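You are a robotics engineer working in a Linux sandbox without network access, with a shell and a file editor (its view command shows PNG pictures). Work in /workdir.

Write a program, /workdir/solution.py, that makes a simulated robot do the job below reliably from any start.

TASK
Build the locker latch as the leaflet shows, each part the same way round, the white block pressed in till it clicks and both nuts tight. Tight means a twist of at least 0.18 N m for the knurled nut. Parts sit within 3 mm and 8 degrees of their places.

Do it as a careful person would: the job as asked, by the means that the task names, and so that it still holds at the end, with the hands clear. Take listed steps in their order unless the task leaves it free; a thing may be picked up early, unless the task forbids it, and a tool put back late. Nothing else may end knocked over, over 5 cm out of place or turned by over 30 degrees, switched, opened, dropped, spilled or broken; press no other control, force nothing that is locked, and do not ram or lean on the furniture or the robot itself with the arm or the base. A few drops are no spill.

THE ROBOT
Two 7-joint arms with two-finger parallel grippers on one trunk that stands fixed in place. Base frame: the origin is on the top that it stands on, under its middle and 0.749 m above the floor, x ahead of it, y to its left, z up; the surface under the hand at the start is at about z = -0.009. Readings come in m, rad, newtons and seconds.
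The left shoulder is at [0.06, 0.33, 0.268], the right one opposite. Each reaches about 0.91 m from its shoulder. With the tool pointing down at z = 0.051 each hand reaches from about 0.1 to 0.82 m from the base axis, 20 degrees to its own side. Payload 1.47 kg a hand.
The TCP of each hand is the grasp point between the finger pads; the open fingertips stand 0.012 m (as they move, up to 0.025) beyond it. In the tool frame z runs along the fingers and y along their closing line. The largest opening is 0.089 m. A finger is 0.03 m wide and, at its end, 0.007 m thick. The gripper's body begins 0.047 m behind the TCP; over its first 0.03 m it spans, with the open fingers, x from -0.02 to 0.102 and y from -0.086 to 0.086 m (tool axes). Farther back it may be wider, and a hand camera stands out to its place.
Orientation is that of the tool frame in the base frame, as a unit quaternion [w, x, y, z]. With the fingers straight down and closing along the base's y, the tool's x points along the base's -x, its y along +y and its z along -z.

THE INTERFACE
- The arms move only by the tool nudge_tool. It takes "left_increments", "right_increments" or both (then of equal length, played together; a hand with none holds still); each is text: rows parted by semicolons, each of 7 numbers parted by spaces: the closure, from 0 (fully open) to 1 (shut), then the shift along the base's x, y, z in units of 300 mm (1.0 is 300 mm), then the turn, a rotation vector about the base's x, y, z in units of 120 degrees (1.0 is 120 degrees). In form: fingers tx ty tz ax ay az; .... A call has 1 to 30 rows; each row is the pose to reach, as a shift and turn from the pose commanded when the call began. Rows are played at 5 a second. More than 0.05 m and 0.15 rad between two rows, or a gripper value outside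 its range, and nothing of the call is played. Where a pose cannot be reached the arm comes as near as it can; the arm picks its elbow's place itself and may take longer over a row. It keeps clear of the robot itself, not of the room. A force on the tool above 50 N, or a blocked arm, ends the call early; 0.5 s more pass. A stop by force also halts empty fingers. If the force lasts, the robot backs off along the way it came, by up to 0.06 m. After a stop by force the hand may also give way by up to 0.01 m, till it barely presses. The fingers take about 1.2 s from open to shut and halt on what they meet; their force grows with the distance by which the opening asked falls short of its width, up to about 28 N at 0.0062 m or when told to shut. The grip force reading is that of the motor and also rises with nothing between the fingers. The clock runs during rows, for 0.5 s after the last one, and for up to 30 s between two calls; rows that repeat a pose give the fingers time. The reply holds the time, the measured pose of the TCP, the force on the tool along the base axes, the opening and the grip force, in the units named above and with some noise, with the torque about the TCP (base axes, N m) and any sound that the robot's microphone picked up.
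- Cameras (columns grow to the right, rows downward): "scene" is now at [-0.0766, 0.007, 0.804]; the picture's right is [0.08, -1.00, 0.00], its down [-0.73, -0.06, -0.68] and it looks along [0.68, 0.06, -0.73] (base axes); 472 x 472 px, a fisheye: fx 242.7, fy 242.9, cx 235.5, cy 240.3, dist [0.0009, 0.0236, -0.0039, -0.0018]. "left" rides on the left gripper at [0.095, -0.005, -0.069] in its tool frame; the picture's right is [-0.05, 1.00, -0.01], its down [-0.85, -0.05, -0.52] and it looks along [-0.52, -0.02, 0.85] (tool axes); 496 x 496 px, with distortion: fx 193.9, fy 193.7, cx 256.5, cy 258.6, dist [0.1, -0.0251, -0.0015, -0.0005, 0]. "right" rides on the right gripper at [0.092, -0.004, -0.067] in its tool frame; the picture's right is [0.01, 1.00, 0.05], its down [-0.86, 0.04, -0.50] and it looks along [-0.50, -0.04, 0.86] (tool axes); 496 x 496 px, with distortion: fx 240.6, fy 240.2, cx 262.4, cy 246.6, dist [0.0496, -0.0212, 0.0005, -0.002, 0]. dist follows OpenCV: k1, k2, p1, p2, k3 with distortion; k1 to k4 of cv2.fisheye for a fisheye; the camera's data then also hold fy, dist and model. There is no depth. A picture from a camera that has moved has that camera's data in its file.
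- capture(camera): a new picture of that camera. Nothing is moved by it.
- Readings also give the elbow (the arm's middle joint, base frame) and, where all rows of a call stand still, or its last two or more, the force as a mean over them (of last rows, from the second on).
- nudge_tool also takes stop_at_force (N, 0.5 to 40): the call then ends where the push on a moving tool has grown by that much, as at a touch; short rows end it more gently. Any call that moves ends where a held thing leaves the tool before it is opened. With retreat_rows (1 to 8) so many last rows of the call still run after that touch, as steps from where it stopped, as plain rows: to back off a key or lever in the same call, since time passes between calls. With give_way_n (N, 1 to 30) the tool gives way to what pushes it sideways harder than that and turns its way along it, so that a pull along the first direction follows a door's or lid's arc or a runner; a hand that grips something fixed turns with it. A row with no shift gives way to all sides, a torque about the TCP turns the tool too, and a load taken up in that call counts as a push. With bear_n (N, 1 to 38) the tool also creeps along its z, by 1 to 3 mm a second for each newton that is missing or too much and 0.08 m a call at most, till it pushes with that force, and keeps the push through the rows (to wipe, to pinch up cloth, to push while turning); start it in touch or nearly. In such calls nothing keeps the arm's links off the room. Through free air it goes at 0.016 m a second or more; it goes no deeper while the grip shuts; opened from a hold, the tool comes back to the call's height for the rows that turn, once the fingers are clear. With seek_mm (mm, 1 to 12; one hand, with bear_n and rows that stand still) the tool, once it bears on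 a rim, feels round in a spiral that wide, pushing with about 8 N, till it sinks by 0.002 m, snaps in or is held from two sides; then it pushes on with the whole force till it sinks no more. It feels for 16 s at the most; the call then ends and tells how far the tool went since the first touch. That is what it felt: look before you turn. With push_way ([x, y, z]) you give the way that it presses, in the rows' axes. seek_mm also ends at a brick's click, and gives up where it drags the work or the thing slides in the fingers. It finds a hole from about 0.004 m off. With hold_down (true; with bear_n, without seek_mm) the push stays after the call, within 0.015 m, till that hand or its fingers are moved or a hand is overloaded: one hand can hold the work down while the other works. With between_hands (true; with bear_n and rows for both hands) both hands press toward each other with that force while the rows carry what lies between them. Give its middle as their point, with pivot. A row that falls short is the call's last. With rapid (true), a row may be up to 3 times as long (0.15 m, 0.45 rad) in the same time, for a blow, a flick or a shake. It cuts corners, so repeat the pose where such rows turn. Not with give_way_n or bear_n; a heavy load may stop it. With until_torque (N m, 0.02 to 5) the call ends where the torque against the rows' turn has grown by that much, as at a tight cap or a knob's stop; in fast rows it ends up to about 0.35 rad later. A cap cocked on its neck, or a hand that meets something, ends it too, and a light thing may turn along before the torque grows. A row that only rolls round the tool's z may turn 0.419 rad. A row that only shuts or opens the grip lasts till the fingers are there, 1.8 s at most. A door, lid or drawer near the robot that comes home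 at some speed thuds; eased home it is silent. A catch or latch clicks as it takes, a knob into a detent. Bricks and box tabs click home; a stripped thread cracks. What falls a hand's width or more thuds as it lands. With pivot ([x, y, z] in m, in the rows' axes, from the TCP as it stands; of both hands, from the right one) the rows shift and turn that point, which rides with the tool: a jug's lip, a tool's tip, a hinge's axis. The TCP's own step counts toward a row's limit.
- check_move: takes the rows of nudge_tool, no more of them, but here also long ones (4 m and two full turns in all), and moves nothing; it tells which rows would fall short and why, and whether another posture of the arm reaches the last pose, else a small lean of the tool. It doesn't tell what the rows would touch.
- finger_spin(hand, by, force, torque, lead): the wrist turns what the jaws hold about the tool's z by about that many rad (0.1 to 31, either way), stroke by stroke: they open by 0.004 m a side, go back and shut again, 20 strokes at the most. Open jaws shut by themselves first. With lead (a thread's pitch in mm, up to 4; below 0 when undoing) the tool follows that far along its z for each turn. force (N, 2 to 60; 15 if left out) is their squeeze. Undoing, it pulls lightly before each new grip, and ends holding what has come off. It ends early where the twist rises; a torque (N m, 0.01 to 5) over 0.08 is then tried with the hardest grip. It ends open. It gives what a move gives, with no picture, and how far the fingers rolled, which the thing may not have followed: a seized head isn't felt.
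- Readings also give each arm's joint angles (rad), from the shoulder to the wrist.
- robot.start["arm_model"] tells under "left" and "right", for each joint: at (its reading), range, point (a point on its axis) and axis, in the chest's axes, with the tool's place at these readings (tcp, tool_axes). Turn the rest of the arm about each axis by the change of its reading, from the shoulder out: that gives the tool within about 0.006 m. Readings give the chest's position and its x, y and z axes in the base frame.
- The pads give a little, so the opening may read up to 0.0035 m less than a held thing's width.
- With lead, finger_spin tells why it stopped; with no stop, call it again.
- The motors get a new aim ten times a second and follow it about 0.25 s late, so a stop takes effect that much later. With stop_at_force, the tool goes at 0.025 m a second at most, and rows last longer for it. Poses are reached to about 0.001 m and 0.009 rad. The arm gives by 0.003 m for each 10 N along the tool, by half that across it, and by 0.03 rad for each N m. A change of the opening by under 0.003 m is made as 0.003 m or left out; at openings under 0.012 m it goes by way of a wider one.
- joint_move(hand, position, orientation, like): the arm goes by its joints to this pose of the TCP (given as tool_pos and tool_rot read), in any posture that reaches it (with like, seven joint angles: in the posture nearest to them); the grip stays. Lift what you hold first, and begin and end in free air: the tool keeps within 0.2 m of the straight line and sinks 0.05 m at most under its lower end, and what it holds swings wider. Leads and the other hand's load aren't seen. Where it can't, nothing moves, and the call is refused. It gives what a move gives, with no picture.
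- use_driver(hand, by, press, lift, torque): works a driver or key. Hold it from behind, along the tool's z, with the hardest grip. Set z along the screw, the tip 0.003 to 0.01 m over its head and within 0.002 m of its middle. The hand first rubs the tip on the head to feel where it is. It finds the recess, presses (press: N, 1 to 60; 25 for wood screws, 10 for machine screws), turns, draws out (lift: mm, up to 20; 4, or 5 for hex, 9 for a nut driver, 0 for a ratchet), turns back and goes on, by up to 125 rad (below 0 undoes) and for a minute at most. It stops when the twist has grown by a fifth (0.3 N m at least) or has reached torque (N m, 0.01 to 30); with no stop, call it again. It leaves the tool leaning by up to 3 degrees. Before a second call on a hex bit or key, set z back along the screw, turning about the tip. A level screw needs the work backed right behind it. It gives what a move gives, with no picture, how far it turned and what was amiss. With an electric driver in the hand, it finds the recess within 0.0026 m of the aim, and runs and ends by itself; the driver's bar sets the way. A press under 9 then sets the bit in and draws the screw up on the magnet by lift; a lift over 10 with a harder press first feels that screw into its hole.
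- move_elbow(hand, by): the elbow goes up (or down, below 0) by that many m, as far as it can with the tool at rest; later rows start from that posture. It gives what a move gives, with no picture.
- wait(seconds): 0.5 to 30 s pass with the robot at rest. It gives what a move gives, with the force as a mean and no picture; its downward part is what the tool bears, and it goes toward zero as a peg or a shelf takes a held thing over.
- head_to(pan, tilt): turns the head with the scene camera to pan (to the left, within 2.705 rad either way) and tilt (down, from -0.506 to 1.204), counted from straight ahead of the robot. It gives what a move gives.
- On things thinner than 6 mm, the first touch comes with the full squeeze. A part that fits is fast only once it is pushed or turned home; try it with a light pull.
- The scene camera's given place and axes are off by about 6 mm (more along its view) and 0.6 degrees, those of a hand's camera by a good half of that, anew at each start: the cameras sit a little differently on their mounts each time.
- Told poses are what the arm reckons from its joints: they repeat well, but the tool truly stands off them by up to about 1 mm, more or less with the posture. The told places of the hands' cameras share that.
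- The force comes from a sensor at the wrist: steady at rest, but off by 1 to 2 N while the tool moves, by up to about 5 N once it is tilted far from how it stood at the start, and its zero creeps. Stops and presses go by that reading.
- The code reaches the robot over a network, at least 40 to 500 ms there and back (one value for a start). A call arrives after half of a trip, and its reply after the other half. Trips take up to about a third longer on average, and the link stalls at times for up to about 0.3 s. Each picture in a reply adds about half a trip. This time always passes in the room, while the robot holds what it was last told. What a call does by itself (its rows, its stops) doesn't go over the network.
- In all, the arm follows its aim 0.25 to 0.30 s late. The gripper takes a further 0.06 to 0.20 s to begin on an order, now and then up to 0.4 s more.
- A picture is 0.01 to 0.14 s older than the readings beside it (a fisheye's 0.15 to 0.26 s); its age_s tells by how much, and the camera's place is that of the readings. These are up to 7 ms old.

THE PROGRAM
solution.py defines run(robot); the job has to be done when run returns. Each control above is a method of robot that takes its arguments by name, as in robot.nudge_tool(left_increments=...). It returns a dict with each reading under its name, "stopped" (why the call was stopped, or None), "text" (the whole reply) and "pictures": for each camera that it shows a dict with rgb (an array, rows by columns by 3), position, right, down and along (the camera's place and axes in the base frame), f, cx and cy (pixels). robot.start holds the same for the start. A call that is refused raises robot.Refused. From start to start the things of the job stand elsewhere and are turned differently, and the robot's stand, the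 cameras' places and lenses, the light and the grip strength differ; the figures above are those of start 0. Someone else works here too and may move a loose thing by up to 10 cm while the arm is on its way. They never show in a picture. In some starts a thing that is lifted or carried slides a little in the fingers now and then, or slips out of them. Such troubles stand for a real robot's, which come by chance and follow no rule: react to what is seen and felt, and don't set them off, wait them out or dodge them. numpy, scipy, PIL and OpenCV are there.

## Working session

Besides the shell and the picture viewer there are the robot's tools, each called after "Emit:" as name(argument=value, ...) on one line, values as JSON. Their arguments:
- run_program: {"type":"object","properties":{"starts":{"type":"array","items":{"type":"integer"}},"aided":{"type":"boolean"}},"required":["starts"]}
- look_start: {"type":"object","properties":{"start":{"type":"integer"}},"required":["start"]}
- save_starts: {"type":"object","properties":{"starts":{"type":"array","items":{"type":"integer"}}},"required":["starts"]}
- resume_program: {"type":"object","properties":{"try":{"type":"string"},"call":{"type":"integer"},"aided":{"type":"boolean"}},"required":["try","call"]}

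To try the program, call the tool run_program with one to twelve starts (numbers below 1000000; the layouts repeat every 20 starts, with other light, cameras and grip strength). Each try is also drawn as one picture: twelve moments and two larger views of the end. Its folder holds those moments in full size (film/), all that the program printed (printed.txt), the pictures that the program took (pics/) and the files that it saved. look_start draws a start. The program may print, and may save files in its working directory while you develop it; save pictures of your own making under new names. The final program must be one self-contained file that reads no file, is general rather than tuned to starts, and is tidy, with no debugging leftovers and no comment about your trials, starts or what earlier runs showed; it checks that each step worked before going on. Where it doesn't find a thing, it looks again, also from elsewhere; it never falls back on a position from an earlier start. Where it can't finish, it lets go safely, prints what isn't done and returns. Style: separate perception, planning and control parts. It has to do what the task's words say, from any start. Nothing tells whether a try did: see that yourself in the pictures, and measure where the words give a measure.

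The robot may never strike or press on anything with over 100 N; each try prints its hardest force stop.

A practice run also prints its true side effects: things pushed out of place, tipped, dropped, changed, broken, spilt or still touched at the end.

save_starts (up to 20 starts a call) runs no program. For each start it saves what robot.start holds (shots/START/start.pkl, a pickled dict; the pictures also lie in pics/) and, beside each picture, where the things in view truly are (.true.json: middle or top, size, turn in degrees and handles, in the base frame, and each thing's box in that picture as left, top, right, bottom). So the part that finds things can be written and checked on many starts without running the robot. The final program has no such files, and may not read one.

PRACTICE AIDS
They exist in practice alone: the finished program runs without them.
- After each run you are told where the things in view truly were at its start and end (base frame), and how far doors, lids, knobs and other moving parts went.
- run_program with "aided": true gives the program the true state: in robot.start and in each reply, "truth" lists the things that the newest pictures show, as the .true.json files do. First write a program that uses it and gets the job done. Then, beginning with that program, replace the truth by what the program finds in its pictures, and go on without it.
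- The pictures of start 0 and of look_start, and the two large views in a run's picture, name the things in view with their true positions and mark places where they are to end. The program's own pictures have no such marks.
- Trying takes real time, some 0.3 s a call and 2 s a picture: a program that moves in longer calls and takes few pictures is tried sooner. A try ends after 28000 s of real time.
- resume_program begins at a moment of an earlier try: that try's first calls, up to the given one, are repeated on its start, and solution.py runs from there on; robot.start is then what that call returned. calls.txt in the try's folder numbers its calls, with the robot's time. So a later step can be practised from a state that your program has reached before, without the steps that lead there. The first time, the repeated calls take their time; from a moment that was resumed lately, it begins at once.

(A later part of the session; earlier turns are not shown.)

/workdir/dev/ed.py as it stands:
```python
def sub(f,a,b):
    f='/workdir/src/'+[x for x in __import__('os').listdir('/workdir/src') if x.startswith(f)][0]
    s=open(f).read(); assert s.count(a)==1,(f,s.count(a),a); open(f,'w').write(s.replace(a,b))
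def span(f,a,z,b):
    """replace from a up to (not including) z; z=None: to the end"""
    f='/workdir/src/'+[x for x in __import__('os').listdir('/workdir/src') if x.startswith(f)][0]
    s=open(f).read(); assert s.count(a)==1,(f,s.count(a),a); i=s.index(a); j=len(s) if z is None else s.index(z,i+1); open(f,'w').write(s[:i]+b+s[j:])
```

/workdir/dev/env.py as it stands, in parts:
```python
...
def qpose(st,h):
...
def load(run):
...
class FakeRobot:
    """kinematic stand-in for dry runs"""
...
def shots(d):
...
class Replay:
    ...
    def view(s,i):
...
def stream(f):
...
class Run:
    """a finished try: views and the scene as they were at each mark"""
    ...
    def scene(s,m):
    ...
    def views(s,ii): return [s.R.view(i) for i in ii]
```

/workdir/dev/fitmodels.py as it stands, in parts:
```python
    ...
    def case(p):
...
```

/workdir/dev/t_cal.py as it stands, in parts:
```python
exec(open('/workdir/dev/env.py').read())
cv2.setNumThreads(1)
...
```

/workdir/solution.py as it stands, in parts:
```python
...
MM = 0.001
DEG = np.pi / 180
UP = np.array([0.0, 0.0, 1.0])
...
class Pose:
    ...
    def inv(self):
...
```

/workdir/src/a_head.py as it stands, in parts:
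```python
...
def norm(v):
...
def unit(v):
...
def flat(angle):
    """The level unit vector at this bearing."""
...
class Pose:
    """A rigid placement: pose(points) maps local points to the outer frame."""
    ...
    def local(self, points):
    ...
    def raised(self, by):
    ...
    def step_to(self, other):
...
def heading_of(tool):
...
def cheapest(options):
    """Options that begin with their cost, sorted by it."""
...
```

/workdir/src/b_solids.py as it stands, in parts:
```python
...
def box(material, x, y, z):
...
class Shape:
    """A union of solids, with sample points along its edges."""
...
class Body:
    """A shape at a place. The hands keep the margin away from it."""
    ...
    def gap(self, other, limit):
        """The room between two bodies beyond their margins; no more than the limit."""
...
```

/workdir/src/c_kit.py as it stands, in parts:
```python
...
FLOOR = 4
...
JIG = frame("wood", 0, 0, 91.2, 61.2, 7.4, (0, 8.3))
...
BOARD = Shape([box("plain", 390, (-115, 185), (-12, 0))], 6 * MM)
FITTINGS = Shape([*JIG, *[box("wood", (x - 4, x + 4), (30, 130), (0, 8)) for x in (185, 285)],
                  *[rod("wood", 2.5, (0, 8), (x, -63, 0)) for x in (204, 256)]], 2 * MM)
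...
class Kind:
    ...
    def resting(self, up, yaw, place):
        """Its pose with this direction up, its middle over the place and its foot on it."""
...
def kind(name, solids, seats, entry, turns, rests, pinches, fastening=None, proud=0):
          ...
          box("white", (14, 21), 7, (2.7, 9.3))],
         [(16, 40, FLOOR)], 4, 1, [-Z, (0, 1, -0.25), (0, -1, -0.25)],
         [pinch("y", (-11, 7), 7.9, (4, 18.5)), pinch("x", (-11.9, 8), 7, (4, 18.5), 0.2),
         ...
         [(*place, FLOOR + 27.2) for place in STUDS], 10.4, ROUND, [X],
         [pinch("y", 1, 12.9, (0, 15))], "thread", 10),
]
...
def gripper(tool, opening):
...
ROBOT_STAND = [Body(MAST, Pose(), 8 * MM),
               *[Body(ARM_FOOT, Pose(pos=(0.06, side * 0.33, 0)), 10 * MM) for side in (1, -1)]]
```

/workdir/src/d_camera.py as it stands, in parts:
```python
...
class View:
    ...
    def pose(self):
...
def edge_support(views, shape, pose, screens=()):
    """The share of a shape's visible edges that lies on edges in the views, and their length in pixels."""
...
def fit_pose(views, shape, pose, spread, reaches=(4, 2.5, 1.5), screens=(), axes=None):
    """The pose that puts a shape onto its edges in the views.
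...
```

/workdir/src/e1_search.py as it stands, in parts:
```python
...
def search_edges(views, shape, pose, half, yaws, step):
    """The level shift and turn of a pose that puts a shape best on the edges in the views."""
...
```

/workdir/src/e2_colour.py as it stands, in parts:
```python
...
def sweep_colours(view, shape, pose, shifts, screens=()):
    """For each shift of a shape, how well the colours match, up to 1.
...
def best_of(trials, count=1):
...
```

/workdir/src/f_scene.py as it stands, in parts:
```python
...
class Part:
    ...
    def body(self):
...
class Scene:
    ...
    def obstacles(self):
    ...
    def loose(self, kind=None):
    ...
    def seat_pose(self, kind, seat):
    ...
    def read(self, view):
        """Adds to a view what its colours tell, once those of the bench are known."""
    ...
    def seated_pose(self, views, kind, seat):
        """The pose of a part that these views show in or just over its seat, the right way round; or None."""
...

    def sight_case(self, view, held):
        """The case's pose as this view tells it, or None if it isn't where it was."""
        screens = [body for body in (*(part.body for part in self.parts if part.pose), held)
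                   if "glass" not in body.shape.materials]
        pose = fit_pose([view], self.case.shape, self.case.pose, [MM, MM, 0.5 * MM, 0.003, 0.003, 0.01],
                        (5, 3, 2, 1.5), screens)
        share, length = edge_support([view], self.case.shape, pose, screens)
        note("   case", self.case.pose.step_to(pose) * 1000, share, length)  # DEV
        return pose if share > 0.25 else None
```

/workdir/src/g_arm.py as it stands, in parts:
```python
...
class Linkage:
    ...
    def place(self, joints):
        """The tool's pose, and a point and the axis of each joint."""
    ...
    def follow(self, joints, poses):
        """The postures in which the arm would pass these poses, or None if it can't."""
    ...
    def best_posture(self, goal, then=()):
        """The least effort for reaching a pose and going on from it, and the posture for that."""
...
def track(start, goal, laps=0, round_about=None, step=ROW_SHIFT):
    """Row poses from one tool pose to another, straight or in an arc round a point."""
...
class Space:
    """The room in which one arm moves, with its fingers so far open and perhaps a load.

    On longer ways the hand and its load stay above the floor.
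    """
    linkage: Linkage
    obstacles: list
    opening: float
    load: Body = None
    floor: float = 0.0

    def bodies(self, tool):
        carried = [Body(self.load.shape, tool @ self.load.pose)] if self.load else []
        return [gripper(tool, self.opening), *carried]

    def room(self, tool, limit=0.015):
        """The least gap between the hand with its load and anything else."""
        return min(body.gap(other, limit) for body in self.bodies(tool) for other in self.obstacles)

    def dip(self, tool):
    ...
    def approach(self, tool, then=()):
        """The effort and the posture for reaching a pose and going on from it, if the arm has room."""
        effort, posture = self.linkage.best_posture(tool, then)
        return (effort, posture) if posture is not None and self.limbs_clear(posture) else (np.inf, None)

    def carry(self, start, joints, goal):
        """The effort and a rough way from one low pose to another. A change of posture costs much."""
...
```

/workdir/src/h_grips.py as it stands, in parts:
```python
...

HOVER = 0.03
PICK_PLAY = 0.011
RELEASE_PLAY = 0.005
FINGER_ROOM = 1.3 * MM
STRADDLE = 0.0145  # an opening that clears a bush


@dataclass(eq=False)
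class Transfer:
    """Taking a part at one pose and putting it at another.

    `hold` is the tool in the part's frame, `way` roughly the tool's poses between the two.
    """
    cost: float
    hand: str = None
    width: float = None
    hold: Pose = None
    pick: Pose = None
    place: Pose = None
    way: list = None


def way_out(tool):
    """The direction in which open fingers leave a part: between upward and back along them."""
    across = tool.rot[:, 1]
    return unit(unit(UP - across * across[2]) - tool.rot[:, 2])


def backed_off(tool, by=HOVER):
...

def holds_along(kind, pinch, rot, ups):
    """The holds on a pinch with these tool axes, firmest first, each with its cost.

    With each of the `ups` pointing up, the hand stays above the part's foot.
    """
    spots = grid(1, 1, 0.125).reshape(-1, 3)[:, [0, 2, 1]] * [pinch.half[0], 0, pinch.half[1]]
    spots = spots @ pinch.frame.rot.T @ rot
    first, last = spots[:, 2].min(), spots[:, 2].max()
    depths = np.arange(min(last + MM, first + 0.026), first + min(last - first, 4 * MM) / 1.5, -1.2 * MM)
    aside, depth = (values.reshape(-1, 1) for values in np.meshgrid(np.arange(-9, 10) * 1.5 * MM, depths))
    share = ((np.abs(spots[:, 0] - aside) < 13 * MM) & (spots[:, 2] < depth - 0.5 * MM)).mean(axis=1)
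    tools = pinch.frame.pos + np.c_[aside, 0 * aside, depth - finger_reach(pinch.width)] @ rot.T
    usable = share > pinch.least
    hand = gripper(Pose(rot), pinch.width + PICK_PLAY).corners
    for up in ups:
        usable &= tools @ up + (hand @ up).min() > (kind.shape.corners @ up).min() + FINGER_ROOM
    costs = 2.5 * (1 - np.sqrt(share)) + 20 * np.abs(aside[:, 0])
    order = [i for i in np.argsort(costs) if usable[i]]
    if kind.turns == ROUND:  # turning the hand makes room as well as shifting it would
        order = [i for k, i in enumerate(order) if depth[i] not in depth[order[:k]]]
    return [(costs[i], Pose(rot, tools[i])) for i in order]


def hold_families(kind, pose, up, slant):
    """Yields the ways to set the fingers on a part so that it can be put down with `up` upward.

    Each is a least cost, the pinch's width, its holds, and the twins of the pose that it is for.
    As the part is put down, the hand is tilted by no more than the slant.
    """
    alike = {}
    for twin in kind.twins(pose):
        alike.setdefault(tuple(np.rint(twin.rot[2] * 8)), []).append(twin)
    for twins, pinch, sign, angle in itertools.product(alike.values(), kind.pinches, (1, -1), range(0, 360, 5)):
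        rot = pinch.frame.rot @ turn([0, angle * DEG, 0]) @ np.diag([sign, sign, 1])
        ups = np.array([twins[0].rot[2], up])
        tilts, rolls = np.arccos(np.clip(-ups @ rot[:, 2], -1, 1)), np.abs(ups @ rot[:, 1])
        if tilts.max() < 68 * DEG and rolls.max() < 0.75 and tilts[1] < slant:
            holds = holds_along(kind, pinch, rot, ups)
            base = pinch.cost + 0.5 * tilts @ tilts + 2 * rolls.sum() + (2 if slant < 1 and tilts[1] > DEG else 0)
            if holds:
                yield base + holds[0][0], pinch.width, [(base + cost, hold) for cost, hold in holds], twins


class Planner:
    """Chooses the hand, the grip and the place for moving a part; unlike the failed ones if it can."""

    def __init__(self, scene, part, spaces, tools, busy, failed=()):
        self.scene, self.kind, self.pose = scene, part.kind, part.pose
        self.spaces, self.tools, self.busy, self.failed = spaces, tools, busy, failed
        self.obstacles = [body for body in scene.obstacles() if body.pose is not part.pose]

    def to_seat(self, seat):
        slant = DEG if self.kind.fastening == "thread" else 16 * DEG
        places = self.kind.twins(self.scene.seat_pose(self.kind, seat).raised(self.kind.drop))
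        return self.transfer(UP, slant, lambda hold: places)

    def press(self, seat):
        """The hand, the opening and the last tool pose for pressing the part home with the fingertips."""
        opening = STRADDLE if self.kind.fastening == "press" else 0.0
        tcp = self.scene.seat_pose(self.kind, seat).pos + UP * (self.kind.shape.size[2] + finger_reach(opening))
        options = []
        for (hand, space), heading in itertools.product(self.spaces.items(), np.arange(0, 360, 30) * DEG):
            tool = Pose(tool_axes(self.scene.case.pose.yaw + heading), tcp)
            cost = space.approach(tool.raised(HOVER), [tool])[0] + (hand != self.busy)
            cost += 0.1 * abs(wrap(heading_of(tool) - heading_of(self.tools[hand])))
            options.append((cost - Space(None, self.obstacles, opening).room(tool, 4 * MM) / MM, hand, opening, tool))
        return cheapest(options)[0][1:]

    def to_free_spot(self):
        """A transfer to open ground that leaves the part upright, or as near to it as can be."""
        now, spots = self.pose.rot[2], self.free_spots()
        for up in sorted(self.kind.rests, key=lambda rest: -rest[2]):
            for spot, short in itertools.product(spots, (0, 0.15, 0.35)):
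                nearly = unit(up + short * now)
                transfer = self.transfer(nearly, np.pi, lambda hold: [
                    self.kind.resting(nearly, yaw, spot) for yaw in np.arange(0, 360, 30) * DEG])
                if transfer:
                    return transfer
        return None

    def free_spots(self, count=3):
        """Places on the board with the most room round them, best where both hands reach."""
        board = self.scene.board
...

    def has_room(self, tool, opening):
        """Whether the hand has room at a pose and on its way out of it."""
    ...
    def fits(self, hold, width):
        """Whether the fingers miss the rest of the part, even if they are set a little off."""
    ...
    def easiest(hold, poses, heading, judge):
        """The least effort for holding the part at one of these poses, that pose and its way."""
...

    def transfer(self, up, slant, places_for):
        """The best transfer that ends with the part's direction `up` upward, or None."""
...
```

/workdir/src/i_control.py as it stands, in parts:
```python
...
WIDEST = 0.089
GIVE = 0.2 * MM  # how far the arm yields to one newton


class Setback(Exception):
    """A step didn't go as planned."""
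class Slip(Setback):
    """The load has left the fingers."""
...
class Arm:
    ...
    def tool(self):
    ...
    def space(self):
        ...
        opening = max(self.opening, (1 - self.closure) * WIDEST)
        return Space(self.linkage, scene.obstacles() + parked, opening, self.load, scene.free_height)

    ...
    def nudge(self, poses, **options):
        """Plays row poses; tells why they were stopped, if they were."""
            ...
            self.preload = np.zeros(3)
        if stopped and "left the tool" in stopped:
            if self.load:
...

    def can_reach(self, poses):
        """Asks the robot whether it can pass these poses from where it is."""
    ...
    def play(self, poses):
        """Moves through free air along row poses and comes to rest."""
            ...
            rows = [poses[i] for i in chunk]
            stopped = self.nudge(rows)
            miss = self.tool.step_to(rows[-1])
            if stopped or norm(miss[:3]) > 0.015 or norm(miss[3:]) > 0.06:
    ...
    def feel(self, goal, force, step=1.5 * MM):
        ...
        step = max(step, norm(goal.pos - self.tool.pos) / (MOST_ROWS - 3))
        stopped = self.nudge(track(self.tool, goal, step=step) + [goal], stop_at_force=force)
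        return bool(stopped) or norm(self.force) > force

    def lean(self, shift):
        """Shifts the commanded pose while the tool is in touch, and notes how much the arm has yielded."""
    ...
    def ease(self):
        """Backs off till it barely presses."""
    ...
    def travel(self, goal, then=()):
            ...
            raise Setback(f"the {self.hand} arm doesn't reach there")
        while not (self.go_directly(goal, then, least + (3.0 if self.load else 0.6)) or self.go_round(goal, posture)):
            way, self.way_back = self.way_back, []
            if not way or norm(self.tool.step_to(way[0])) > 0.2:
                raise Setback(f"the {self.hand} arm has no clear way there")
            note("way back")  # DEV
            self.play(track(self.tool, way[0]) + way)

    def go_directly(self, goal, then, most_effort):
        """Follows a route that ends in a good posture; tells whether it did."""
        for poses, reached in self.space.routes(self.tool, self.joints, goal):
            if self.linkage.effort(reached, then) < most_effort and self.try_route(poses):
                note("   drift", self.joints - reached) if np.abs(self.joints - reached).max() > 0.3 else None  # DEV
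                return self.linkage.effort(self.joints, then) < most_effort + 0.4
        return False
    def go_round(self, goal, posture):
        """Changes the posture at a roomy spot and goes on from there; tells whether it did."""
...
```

```bash
cd /workdir && cat > /tmp/e.py <<'E'
exec(open('/workdir/dev/ed.py').read())
span('f_','    def sight_case(self, view, held):',None,'''    def opaque(self, *more):
        """The parts, and more bodies, that hide what lies behind them."""
        bodies = [part.body for part in self.parts if part.pose] + list(more)
        return [body for body in bodies if "glass" not in body.shape.materials]

    def sight_case(self, view, extra):
        """The case's pose as this view tells it, with an extra body in the way."""
        shape, believed, screens = self.case.shape, self.case.pose, self.opaque(extra)
        starts = believed, search_edges([view], shape, believed, (3 * MM, 3 * MM), [0], 0.75 * MM)
        poses = [fit_pose([view], shape, start, [MM, MM, 0.5 * MM, 0.003, 0.003, 0.01], (4, 3, 2, 1.5), screens)
                 for start in starts]
        [(share, pose)] = best_of((edge_support([view], shape, pose, screens)[0], pose) for pose in poses)
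        note("   case", believed.step_to(pose) * 1000, share)  # DEV
        return pose if share > 0.3 else believed

    def anchor(self, view, extra):
        """Shifts a view so that it shows the case just where it is taken to be."""
        view.told = self.case.pose @ self.sight_case(view, extra).inv() @ view.told
''')
E
python3 /tmp/e.py; cat > dev/t_audit.py <<'E'
exec(open('/workdir/dev/env.py').read())
cv2.setNumThreads(1)
log=[]
def note(*a): log.append(a)
out=[]
for d in sys.argv[2:]:
    r=Run(d); line=[]
    for m in r.M:
        if m['what']=='check' and not (d=='20:0' and m['call']>900):
            sc,k,p=r.scene(m); V=r.views(m['shots']); seat=int(np.argmin([norm(sc.seat_pose(k,s).pos-p.pos) for s in range(len(k.seats))]))
            for v in V: sc.anchor(v,Body(k.shape,sc.seat_pose(k,seat)))
            sh=min(a[-1] for a in log[-len(V):]); q=sc.seated_pose(V,k,seat); a=log[-1]; line.append('%s%s %.2f/%.2f %.1f,%.1f,%.1f'%('' if q else '!',k.name.split()[-1][:4],a[2],sh,*a[5][:3]))
            part=[x for x in sc.loose(k) if not x.pose][0]; part.pose=q or p
            T=[t for v in V for t in r.S[v.i]['st']['truth']]
            for kk in sc.kinds:
                for s in range(len(kk.seats)):
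                    P=sc.seat_pose(kk,s); b=Body(kk.shape,P); there=any(t['name']==kk.name and norm(np.array(t['centre'])-b.middle)<.004 for t in T)
                    scr=[x for x in sc.opaque(sc.case) if norm(x.middle-b.middle)>.003 or x.shape is not kk.shape]
                    P2=fit_pose(V,kk.shape,P,[MM,MM,.5*MM,0,0,.05],screens=scr); share,L=edge_support(V,kk.shape,P2,scr); col=np.mean([sweep_colours(v,kk.shape,P2,np.zeros((1,3)),scr) for v in V])
                    out.append((d,m['call'],k.name,kk.name,there,share,L,col))
    print(d,'; '.join(line),flush=True)
pickle.dump(out,open(sys.argv[1],'wb'))
E
export OMP_NUM_THREADS=1 OPENBLAS_NUM_THREADS=1; (python3 dev/t_audit.py /tmp/a1.pkl 20:8 20:13 > /tmp/1.txt & python3 dev/t_audit.py /tmp/a2.pkl 20:0 20:3 19:2 > /tmp/2.txt; wait; cat /tmp/1.txt /tmp/2.txt); cat > /tmp/d.py <<'E'
import pickle,numpy as np
O=pickle.load(open('/tmp/a1.pkl','rb'))+pickle.load(open('/tmp/a2.pkl','rb'))
q=lambda x,p:np.round(np.quantile(x,p),2) if len(x) else None
for n in dict.fromkeys(o[3] for o in O):
    A=[o for o in O if o[3]==n and o[6]>40 and ('cover' in n or 'nut' in n or ('cover' not in o[2] and 'nut' not in o[2]))]; Y=[o for o in A if o[4]]; N=[o for o in A if not o[4]]
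    print(n,len(Y),len(N),'share',q([o[5] for o in Y],[0,.1,.5]),q([o[5] for o in N],[.5,.9,1]),'col',q([o[7] for o in Y],[0,.1,.5]),q([o[7] for o in N],[.5,.9,1]),'sum',q([o[7]+o[5] for o in Y],[0,.1]),q([o[7]+o[5] for o in N],[.9,1]))
E
python3 /tmp/d.py
```

```text
20:8 sens 1.63/0.80 -0.5,0.1,0.1; circ 1.60/0.66 -0.3,-0.7,0.5; circ 1.65/0.66 -0.2,-0.6,0.4; circ 1.75/0.74 0.2,-0.4,0.3; circ 1.60/0.71 0.2,-0.4,0.2; circ 1.61/0.74 -0.0,0.7,1.1; circ 1.54/0.70 0.3,0.6,0.5; circ 1.50/0.76 0.3,-0.1,0.2; bloc 1.71/0.67 0.4,0.5,1.4; bloc 1.69/0.67 0.7,-0.0,1.8; ejec 1.37/0.82 0.1,0.2,0.3; sole 1.42/0.80 1.3,0.0,0.1; sole 1.36/0.78 1.0,-0.0,-0.1; bush 1.21/0.74 -0.1,-0.7,0.2; bush 1.25/0.67 0.1,0.1,0.7; bush 1.25/0.67 0.2,0.0,0.7; pawl 1.57/0.83 0.2,-1.0,5.7; claw 1.60/0.74 0.4,0.2,11.5; spac 1.39/0.69 0.2,-0.0,1.0; spac 1.16/0.60 -0.4,0.0,1.6; spac 1.24/0.83 -0.3,-0.4,0.7; spac 1.29/0.79 -0.7,-0.4,-0.1; cove 1.05/0.72 -0.0,0.9,0.2; nut 0.92/0.66 0.3,0.4,-0.3; nut 0.81/0.64 0.0,0.1,-0.1; nut 0.98/0.76 0.0,-0.1,0.1
20:13 sens 1.17/0.78 0.3,-0.1,-0.0; circ 1.57/0.81 0.2,0.2,0.0; bloc 1.68/0.74 0.1,0.4,1.3; ejec 1.30/0.78 0.3,-0.5,0.2; sole 1.41/0.75 0.7,-1.0,0.7; bush 1.44/0.76 0.5,0.4,0.9; bush 1.37/0.74 0.3,0.2,0.8; pawl 1.44/0.76 0.1,-0.2,0.4; claw 1.55/0.69 0.8,-0.1,11.5; spac 1.38/0.76 -0.5,-0.1,0.5
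20:0 sens 1.45/0.78 0.2,0.1,-0.0; circ 1.58/0.80 -0.1,-0.7,0.6; bloc 1.73/0.77 -0.3,-0.3,1.8; ejec 1.30/0.81 -0.6,-0.1,0.4; sole 1.43/0.78 0.3,-0.3,0.1; bush 1.41/0.82 0.2,0.2,0.6; !bush 1.30/0.75 0.5,0.1,-0.5; bush 1.32/0.74 0.4,-0.1,0.6; pawl 1.19/0.76 -0.4,0.3,-0.5
20:3 sens 1.27/0.75 -0.3,-0.1,0.2; circ 1.50/0.74 0.0,0.6,0.8; bloc 1.66/0.72 -0.4,-0.3,1.7; ejec 1.31/0.75 -0.3,0.2,-0.2; sole 1.40/0.82 -0.1,-0.3,0.9; bush 1.36/0.69 0.4,0.2,0.4; bush 1.23/0.70 -0.1,0.2,-0.1; pawl 1.41/0.83 0.8,-0.0,12.2; claw 1.35/0.72 -0.6,-0.7,12.5; spac 1.34/0.66 -0.0,0.1,0.6; spac 1.35/0.77 0.2,-0.7,-0.2; spac 1.34/0.76 -0.1,-0.8,0.2; spac 1.11/0.74 0.9,-0.2,-0.2; spac 1.18/0.74 0.8,-0.2,0.2; spac 1.21/0.76 -0.8,0.3,-0.1
19:2 pawl 1.41/0.80 -0.4,-0.7,13.7; pawl 1.48/0.72 -0.5,-0.8,8.6; pawl 1.48/0.76 -0.7,-0.2,3.2; pawl 1.52/0.79 -0.4,-0.1,0.4; claw 1.55/0.73 -0.0,-0.1,12.5; spac 1.31/0.75 -0.3,0.0,0.5; spac 1.22/0.77 0.1,0.1,0.1; cove 0.93/0.75 -0.0,-0.3,0.3; nut 0.64/0.76 0.2,0.2,-0.2; nut 0.61/0.77 -0.0,0.1,-0.1
door sensor 63 0 share [0.64 0.78 0.85] None col [-0.11  0.19  0.53] None sum [0.69 1.03] None
relay circuit 59 4 share [0.72 0.79 0.86] [0.25 0.27 0.27] col [0.55 0.87 0.96] [-1.23 -1.23 -1.23] sum [1.34 1.69] [-0.96 -0.96]
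terminal block 47 14 share [0.81 0.86 0.91] [0.33 0.38 0.4 ] col [0.11 0.41 0.85] [-0.79 -0.68 -0.62] sum [1.04 1.32] [-0.37 -0.34]
door ejector 44 19 share [0.31 0.78 0.87] [0.36 0.42 0.52] col [0.13 0.39 0.72] [-0.88 -0.83 -0.79] sum [0.44 1.32] [-0.46 -0.31]
solenoid 40 23 share [0.5  0.61 0.69] [0.29 0.44 0.48] col [-0.01  0.45  0.8 ] [-0.8  -0.63 -0.37] sum [0.82 1.14] [-0.34  0.02]
brass bush 45 69 share [0.46 0.65 0.83] [0.06 0.14 0.6 ] col [-0.08  0.1   0.43] [-0.81 -0.41 -0.32] sum [0.52 0.93] [-0.38 -0.07]
latch pawl 14 49 share [0.28 0.66 0.81] [0.12 0.21 0.34] col [0.08 0.52 0.7 ] [-0.8  -0.4  -0.23] sum [0.35 1.22] [-0.21  0.05]
latch claw 13 50 share [0.41 0.72 0.89] [0.08 0.14 0.22] col [0.34 0.39 0.56] [-0.79 -0.41 -0.3 ] sum [0.86 1.16] [-0.3  -0.19]
spacer 19 99 share [0.66 0.79 0.85] [0.18 0.26 0.29] col [0.26 0.38 0.62] [-0.7  -0.41 -0.21] sum [1.1  1.25] [-0.2  -0.07]
latch cover 7 63 share [0.63 0.65 0.69] [0.34 0.42 0.47] col [0.16 0.24 0.33] [-0.75 -0.56 -0.29] sum [0.96 0.97] [-0.24  0.02]
knurled nut 7 124 share [0.51 0.61 0.7 ] [0.14 0.25 0.44] col [-0.29 -0.12  0.13] [-0.36 -0.2  -0.09] sum [0.21 0.5 ] [-0.02  0.24]
```

```bash
cd /workdir && cat dev/x_self.py; python3 -c "
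import pickle
d=pickle.load(open('dev/self.pkl','rb')); print(type(d),len(d)); print(d[0] if isinstance(d,list) else list(d.items())[:2])" | cut -c1-700; ls runs/018_*; cat runs/0{16,19,20,21}_*/log.txt | grep -o "row [0-9]*: [a-zA-Z' ]*" | sed 's/row [0-9]*: //' | sort | uniq -c; cat runs/020_*/log.txt | grep "would fall short" | sed -n '1p;20p;50p' | cut -c1-520
```

```text
def run(robot):
    job = Job(robot); rig = job.rig; rng = np.random.default_rng(int(robot.start["left_tool_pos"][0] * 1e5)); out = []
    for arm in sorted(rig.arms, key=lambda arm: norm(arm.tool.pos - arm.rest.pos)): arm.park()
    L, R = rig.arms
    L.rest = L.rest_at(0.36, 65); L.park()
    rig.arm = R
    for h0 in (0, 120, 240):
        R.travel(Pose(tool_axes(h0 * DEG), (0.33, -0.1, 0.33)))
        for n in range(170):
            what = ("own", "own", "other", "mast")[n % 4]
            c = {"own": R.linkage.shoulder, "other": L.linkage.shoulder, "mast": np.zeros(3)}[what] * [1, 1, 0]
            b = {"own": rng.uniform(0, 50), "other": rng.uniform(-60, -25), "mast": rng.uniform(-30, 30)}[what] * DEG
            z = rng.choice([0.015, 0.03, 0.06, 0.12, 0.2]); lean = rng.choice([0, 0, 15, 30, 45, 60]) * DEG; la = b + rng.choice([0, 0, 45, -45, 90, -90]) * DEG
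            rot = turn(np.cross(UP, flat(la)) * lean) @ tool_axes((h0 + rng.choice([-60, -30, 0, 30])) * DEG + b)
            R.closure = rng.choice([0, 0.7]); rs = np.r_[0.34, 0.34, 0.32 - 0.01 * np.arange(28)]
            poses = [Pose(rot, c + flat(b) * r + UP * z) for r in rs]
            try: t = robot.check_move(**R.rows(poses))["text"]
            except robot.Refused as e: t = "REF " + str(e)
            out.append(dict(what=what, c=c, b=b, z=z, lean=lean, la=la, rot=rot, closure=R.closure, rs=rs, text=t, q=R.joints, tool=(R.tool.rot, R.tool.pos)))
        R.closure = 0
        _pk.dump(out, open("self.pkl", "wb"))
<class 'list'> 960
{'what': 'own', 'c': array([ 0.060199, -0.330082,  0.      ]), 'b': 0.5389895214969057, 'z': np.float64(0.06), 'lean': np.float64(1.0471975511965976), 'la': np.float64(-1.031806805297991), 'rot': array([[ 8.58227767e-01,  2.56634517e-01, -4.44504022e-01],
       [ 5.13269033e-01, -4.29113883e-01,  7.43247048e-01],
       [ 1.11722451e-16, -8.66025404e-01, -5.00000000e-01]]), 'closure': np.float64(0.7), 'rs': array([0.34, 0.34, 0.32, 0.31, 0.3 , 0.29, 0.28, 0.27, 0.26, 0.25, 0.24,
       0.23, 0.22, 0.21, 0.2 , 0.19, 0.18, 0.17, 0.16, 0.15, 0.14, 0.13,
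       0.12, 0.11, 0.1 , 0.09, 0.08, 0.07, 0.06, 0.05]), 'text': "right hand would fall short: row 26, 27, 28, 29, 30 (row 26: the arm would meet the robot's body; short by 0.004 m and 0.0 rad; no clear posture reaches the last pose from here)", 'q': array([ 0.305, -0.447,  0.316,  2.155,  0.136,  1.417,  0.576]), 'tool': (array([[ 0.999982  , -0.00599995,  0.        ],
       [-0.00599995, -0.999982  , -0.        ],
       [ 0.        ,  0.        , -1.        ]]), array([ 0.33  , -0.1   ,  0.3301])), 'rows': [26, 27, 28, 29, 30], 'why': "the arm would meet the robot's body", 'short': 0.004, 'rad': 0.0}
runs/018_start12:
calls.txt
film
film.png
log.txt
marks.pkl
pics
printed.txt
self.pkl
shots.pkl
solution.py

runs/018_start4:
calls.txt
film
film.png
log.txt
marks.pkl
pics
printed.txt
self.pkl
shots.pkl
solution.py
     45 the arm would meet the other arm
      1 the arm would meet the robot's body
[1173 c556 s110 r1494]    > check_move {} {'right hand would fall short': 'row 1, 2, 3, 4 (row 1: the arm would meet the other arm; short by 0.015 m and 0.0 rad; another posture of the arm reaches the last pose)'}
```

```bash
cd /workdir && cat > /tmp/s.py <<'E'
exec(open('/workdir/dev/env.py').read())
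import collections
D=pickle.load(open('dev/self.pkl','rb')); L=FakeRobot(4).L['right']; print(collections.Counter((d['what'],d.get('why')) for d in D))
res=collections.defaultdict(list)
for d in D:
    if d['what']!='own' or d['z']>.13 or not d.get('rows') or d['rows'][0]<4: continue
    P=[Pose(d['rot'],d['c']+flat(d['b'])*r+UP*d['z']) for r in d['rs']]; op=(1-d['closure'])*.089
    q=L.follow(d['q'],track(Pose(*d['tool']),P[0])); 
    if not q: continue
    q=q[-1]; n=d['rows'][0]-1; m=0; info=None
    for i,p in enumerate(P):
        qq=L.follow(q,[p])
        if not qq or Space(None,ROBOT_STAND,op).room(p)<FINGER_ROOM: break
        q=qq[0]; m=i+1
        if i==n: pts=L.place(q)[1]; G=gripper(p,op); w=G.pose(G.shape.points); rr=np.linalg.norm((w-d['c'])[:,:2],axis=1); info=(d['why'][-12:],int(d['rs'][n]*1000),int(d['z']*1000),int(d['lean']/DEG),q[[1,3,5]].round(2),'wrist',int(norm((pts[4]-d['c'])[:2])*1000),int(pts[4][2]*1000),'grip',int(rr.min()*1000),int(w[rr.argmin(),2]*1000))
    res[np.clip(m-n,-3,6)].append(info)
for k in sorted(res):
    print(k,len(res[k]))
    if k>0:
        for i in res[k][:6]: print('    ',*i)
E
python3 /tmp/s.py
```

```text
Counter({('own', "the arm would meet the robot's body"): 429, ('mast', "the arm would meet the robot's body"): 179, ('other', "the arm would meet the robot's body"): 163, ('other', 'the arm would meet the other arm'): 63, ('own', 'joint 4 at its end (1 is at the shoulder)'): 58, ('own', 'joint 2, 4 at its end (1 is at the shoulder)'): 23, ('other', 'joint 7 at its end (1 is at the shoulder)'): 17, ('own', 'joint 4, 7 at its end (1 is at the shoulder)'): 6, ('other', 'the arm is stretched'): 5, ('mast', 'joint 7 at its end (1 is at the shoulder)'): 5, ('mast', 'the arm would meet the other arm'): 4, ('other', 'joint 1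, 2 at its end (1 is at the shoulder)'): 3, ('mast', 'the arm is stretched'): 2, ('mast', 'joint 4 at its end (1 is at the shoulder)'): 1, ('mast', 'joint 2, 7 at its end (1 is at the shoulder)'): 1, ('other', 'joint 5 at its end (1 is at the shoulder)'): 1})
-3 153
-2 72
-1 60
0 54
1 20
     robot's body 100 60 59 [0.1  2.75 1.33] wrist 255 248 grip 77 34
     robot's body 150 15 45 [-0.17  3.01  0.83] wrist 175 240 grip 85 74
     robot's body 120 30 45 [-0.03  2.87  1.07] wrist 219 257 grip 86 24
     robot's body 120 15 59 [0.35 2.65 1.25] wrist 275 204 grip 86 7
     robot's body 130 60 29 [-0.49  3.03  1.06] wrist 166 308 grip 87 144
     robot's body 130 15 29 [-0.17  2.98  0.85] wrist 187 266 grip 79 30
2 7
     robot's body 130 60 29 [-0.51  3.03  1.05] wrist 166 307 grip 88 144
     robot's body 130 30 29 [-0.31  3.04  0.92] wrist 169 280 grip 88 114
     robot's body 120 30 29 [-0.35  3.    0.97] wrist 179 280 grip 89 119
     robot's body 120 120 29 [-0.67  2.91  1.4 ] wrist 178 371 grip 89 209
     robot's body 140 30 29 [0.5  2.96 1.12] wrist 191 281 grip 97 114
     robot's body 120 15 45 [0.23 2.79 1.06] wrist 242 242 grip 88 12
3 4
     robot's body 130 30 29 [-0.26  2.97  0.94] wrist 187 281 grip 99 119
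     robot's body 130 60 29 [-0.38  2.96  1.09] wrist 187 311 grip 99 149
     robot's body 130 30 29 [-0.25  2.98  0.93] wrist 187 281 grip 99 119
     robot's body 190 30 14 [-0.55  2.96  0.87] wrist 192 285 grip 99 118
```

```bash
cd /workdir && cat > /tmp/l.py <<'E'
exec(open('/workdir/dev/env.py').read())
import re
# true slide between 'gripped' and 'above' shots, in tool axes
for d in sorted(glob.glob('runs/016_*')+glob.glob('runs/019_*')+glob.glob('runs/02*')):
    S=shots(d); out=[]; M=stream(d+'/marks.pkl'); last=None
    for m in M:
        if m['what']!='load': continue
        p=S[m['shots'][-1]]; tool=qpose(p['st'],p['cam']); T=[t for t in p['st']['truth'] if t['name']==m['name'] and norm(tool.local(t['centre']))<.06]
        if not T: last=None; continue
        c=tool.local(T[0]['centre'])*1000
        if p['tag']=='above' and last is not None and norm(c-last)>2.2: out.append('%s c%d %s t%s'%(m['name'].split()[-1],m['call'],(c-last).round(1),T[0].get('tilt')))
        last=c
    print(d[5:],sum(m['what']=='load' for m in M),open(d+'/log.txt').read().count('slipped'),out)
E
python3 /tmp/l.py; python3 - <<'E'
import pickle,numpy as np
O=pickle.load(open('/tmp/a1.pkl','rb'))+pickle.load(open('/tmp/a2.pkl','rb'))
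for n in dict.fromkeys(o[3] for o in O): print(n,np.round([o[5]+o[7] for o in O if o[3]==n and o[6]>40 and ('cover' in o[2] or 'nut' in o[2])],1))
E
```

```text
016_start12 4 0 []
016_start2 29 2 []
016_start7 7 0 []
016_start8 19 0 []
019_start2 15 2 []
020_start0 47 2 ['bush c644 [ 14.3 -22.4  33.3] t0', 'claw c929 [-2.1  0.4  1.1] t1']
020_start12 4 0 []
020_start13 21 0 ['bush c394 [-36.8 -35.7  -0.9] t1']
020_start3 49 1 []
020_start4 7 0 []
020_start5 4 0 ['sensor c137 [-1.   0.6  2. ] t1']
020_start7 9 2 []
020_start8 48 2 []
021_start8 26 0 []
door sensor [-0.  -0.2 -0.3 -0.1 -0.2 -0.2 -0.4]
relay circuit [0.9 0.7 0.6 0.4 0.6 0.7 0.5]
terminal block [0.2 0.6 0.3 0.3 0.2 0.2 0.3]
door ejector [0.8 0.2 0.4 0.6 1.  0.1 0.3]
solenoid [0.8 0.2 0.2 0.2 0.3 0.  0.6]
brass bush [-0.4  0.5 -0.2 -0.6  0.2 -0.5 -0.3 -0.5]
latch pawl [-0.1 -0.1 -0.1  0.4 -0.  -0.2 -0.1]
latch claw [0.6 0.4 0.4 0.5 0.4 0.5 0.1]
spacer [0.8 1.  1.4 0.9 1.  0.9 1.3 1.2 0.8 1.2 0.6 0.7 0.6]
latch cover [1.2 1.  1.  1.  1.  1.  1.1]
knurled nut [-0.3  0.2  1.  -0.   0.9  0.1  0.9  1.  -0.1 -0.2  0.7 -0.   0.2  0.7]
```

```bash
cd /workdir && cat > /tmp/e.py <<'E'
exec(open('/workdir/dev/ed.py').read())
# kit
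sub('c_','FITTINGS = Shape([*JIG, *[box','FITTINGS = Shape([*JIG, box("steel", 88, 58, (0, FLOOR - 0.8)),\n                  *[box')
sub('c_','[(16, 40, FLOOR)], 4, 1,','[(16, 40, FLOOR)], 5, 1,')
sub('c_','"thread", 10)','"thread", 6.8)')
# space
sub('g_','''    On longer ways the hand and its load stay above the floor.
    """''','''    On longer ways the hand and its load stay above the floor. `other_arm` is among the obstacles.
    """''')
sub('g_','''    floor: float = 0.0
''','''    floor: float = 0.0
    other_arm: list = ()
''')
sub('g_','''        effort, posture = self.linkage.best_posture(tool, then)
        return (effort, posture) if''','''        if any(gripper(tool.raised(rise), 0.04).gap(body, MM) < 0 for body in self.other_arm for rise in (0, 0.04)):
            return np.inf, None
        effort, posture = self.linkage.best_posture(tool, then)
        return (effort, posture) if''')
# planner
span('h_','HOVER = 0.03','def way_out','''HOVER = 0.03
RELEASE_PLAY = 0.005
FINGER_ROOM = 1.3 * MM
STRADDLE = 0.0165  # an opening that clears a bush and still meets a lever
# How far short of lying flat, and how high over the ground, a part may be let go where the fingers are in the way.
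RELEASES = ((0, 0), (0.15, 0), (0.35, 0), (0.15, 3 * MM), (0.15, 6 * MM))


@dataclass(eq=False)
class Transfer:
    """Taking a part at one pose and putting it at another.

    `hold` is the tool in the part's frame, `way` roughly the tool's poses between the two.
    The fingers come with this `opening` and close to this `width`.
    """
    cost: float
    hand: str = None
    opening: float = None
    width: float = None
    hold: Pose = None
    pick: Pose = None
    place: Pose = None
    way: list = None


''')
sub('h_','''def holds_along(kind, pinch, rot, ups):''','''def holds_along(kind, pinch, rot, ups, lifts):''')
sub('h_','''With each of the `ups` pointing up, the hand stays above the part's foot.''','''With each of the `ups` pointing up and the part lifted so far, the hand stays above the ground.''')
sub('h_','''pinch.width + PICK_PLAY).corners
    for up in ups:
        usable &= tools @ up + (hand @ up).min() > ''','''pinch.width + RELEASE_PLAY).corners
    for up, lift in zip(ups, lifts):
        usable &= tools @ up + (hand @ up).min() + lift > ''')
sub('h_','def hold_families(kind, pose, up, slant):','def hold_families(kind, pose, up, slant, lift):')
sub('h_','holds_along(kind, pinch, rot, ups)\n','holds_along(kind, pinch, rot, ups, (0, lift))\n')
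span('h_','class Planner:','    def press(self, seat):','''class Planner:
    """Chooses the hand, the grip and the place for moving a part.

    It avoids what the earlier transfers of the part have tried in vain.
    The open fingers have this much play round the part.
    """

    def __init__(self, scene, part, spaces, tools, busy, earlier, play):
        self.scene, self.kind, self.pose = scene, part.kind, part.pose
        self.spaces, self.tools, self.busy, self.play = spaces, tools, busy, play
        self.failed = [old for old in earlier if norm(old.pick.pos - part.pose.pos) < 0.03]
        self.was_moved = any(norm(old.place.pos - part.pose.pos) < 0.03 for old in earlier)
        self.obstacles = [body for body in scene.obstacles() if body.pose is not part.pose]

    def to_seat(self, seat):
        slant = DEG if self.kind.fastening == "thread" else 16 * DEG
        places = self.kind.twins(self.scene.seat_pose(self.kind, seat).raised(self.kind.drop))
        return self.transfer(places, UP, slant)

''')
span('h_','        now, spots = self.pose.rot[2], self.free_spots()','    def free_spots','''        now, spots = self.pose.rot[2], self.free_spots()
        for up in sorted(self.kind.rests, key=lambda rest: 0.5 * (self.was_moved and rest @ now > 0.9) - rest[2]):
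            facing = max((twin.rot[2] for twin in self.kind.twins(self.pose)), key=lambda old: round(old @ up, 2))
            for spot, (short, lift) in itertools.product(spots, RELEASES):
                nearly = unit(up + short * facing)
                places = [self.kind.resting(nearly, yaw, spot + UP * lift) for yaw in np.arange(0, 360, 30) * DEG]
                if transfer := self.transfer(places, nearly, np.pi, lift):
                    return transfer
        return None

''')
span('h_','    def transfer(self, up, slant, places_for):',None,'''    def arrival(self, hand, tool):
        """The cost and the posture for setting a hand's fingers at this pose."""
        effort, posture = self.spaces[hand].approach(backed_off(tool), [tool])
        for old in self.failed:
            alike = max(0.6 - norm((old.pick @ old.hold).step_to(tool)[3:]), 0)
            effort += 0.5 + 5 * alike if hand == old.hand else alike
        return effort - 60 * min(gripper(tool, 0.04).gap(body, 0.015) - 0.015 for body in ROBOT_STAND), posture

    def transfer(self, places, up, slant, lift=0.0):
        """The best transfer to one of these places, where the part's direction `up` is upward; or None."""
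        best = Transfer(16)
        for least, width, holds, twins in cheapest(hold_families(self.kind, self.pose, up, slant, lift))[:80]:
            if least + 0.3 > best.cost:
                break
            for cost, hold, picks, roomy in self.clear_hold(width, holds, twins, places):
                for hand, space in self.spaces.items():
                    first, pick, posture = self.easiest(hold, picks, heading_of(self.tools[hand]),
                                                        lambda tool: self.arrival(hand, tool))
                    first += cost + 0.4 * (hand != self.busy)
                    if first < best.cost:
                        second, place, way = self.easiest(hold, roomy, heading_of(pick @ hold),
                                                          lambda tool: space.carry(pick @ hold, posture, tool))
                        if first + second < best.cost:
                            best = Transfer(first + second, hand, width + self.play, width, hold, pick, place, way)
        return best if best.hand else None

    def clear_hold(self, width, holds, twins, places):
        """Yields the firmest of the holds that has room at both ends, with the poses where it has."""
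        space = Space(None, self.obstacles, width)
        twins = [twin for twin in twins if space.room(backed_off(twin @ holds[0][1]), MM) > -0.008]
        for cost, hold in holds if twins else ():
            if self.fits(hold, width):
                picks = [twin for twin in twins if self.has_room(twin @ hold, width + self.play)]
                roomy = picks and [place for place in places if self.has_room(place @ hold, width + RELEASE_PLAY)]
                if roomy:
                    yield cost, hold, picks, roomy
                    return
''')
# control
sub('i_','scene.obstacles() + parked, opening, self.load, scene.free_height)','scene.obstacles() + parked, opening, self.load, scene.free_height, parked)')
span('i_','        if stopped and "left the tool" in stopped:','    def can_reach','''        if self.load and LOST in str(stopped):
            raise Slip("it slipped out of the fingers")
        return stopped

    def persist(self, poses, **options):
        """Like nudge, but goes on if empty fingers have merely lost touch with something."""
        stopped = self.nudge(poses, **options)
        if LOST in str(stopped):
            passed = int(np.argmin([norm(self.tool.step_to(pose)) for pose in poses]))
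            return self.nudge(poses[passed:], **options)
        return stopped

''')
sub('i_','GIVE = 0.2 * MM  # how far the arm yields to one newton\n','GIVE = 0.2 * MM  # how far the arm yields to one newton\nLOST = "left the tool"\n')
sub('i_','stopped = self.nudge(rows)\n','stopped = self.persist(rows)\n')
sub('i_','stopped = self.nudge(track(self.tool, goal, step=step) + [goal]','stopped = self.persist(track(self.tool, goal, step=step) + [goal]')
sub('i_','''    def lean(self, shift):''','''    def seek(self, force):
        """Bears down and feels round till the load sinks; tells how far it did."""
        level = self.tool.pos[2]
        self.nudge([self.aim] * 2, bear_n=force, seek_mm=5, push_way=[0, 0, -1])
        self.ease()
        return level - self.tool.pos[2]

    def lean(self, shift):''')
span('i_','        while not (self.go_directly','    def go_directly','''        way_back = self.way_back
        for retreat in (True, False):
            if self.go_directly(goal, then, least + (3.0 if self.load else 0.6)) or self.go_round(goal, posture):
                return
            if self.go_directly(goal, then, least + 6):
                return
            if not (retreat and way_back and norm(self.tool.step_to(way_back[0])) < 0.2):
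                raise Setback(f"the {self.hand} arm has no clear way there")
            note("way back")  # DEV
            self.play(track(self.tool, way_back[0]) + way_back)

''')
E
python3 /tmp/e.py
```

```text
(no output)
```

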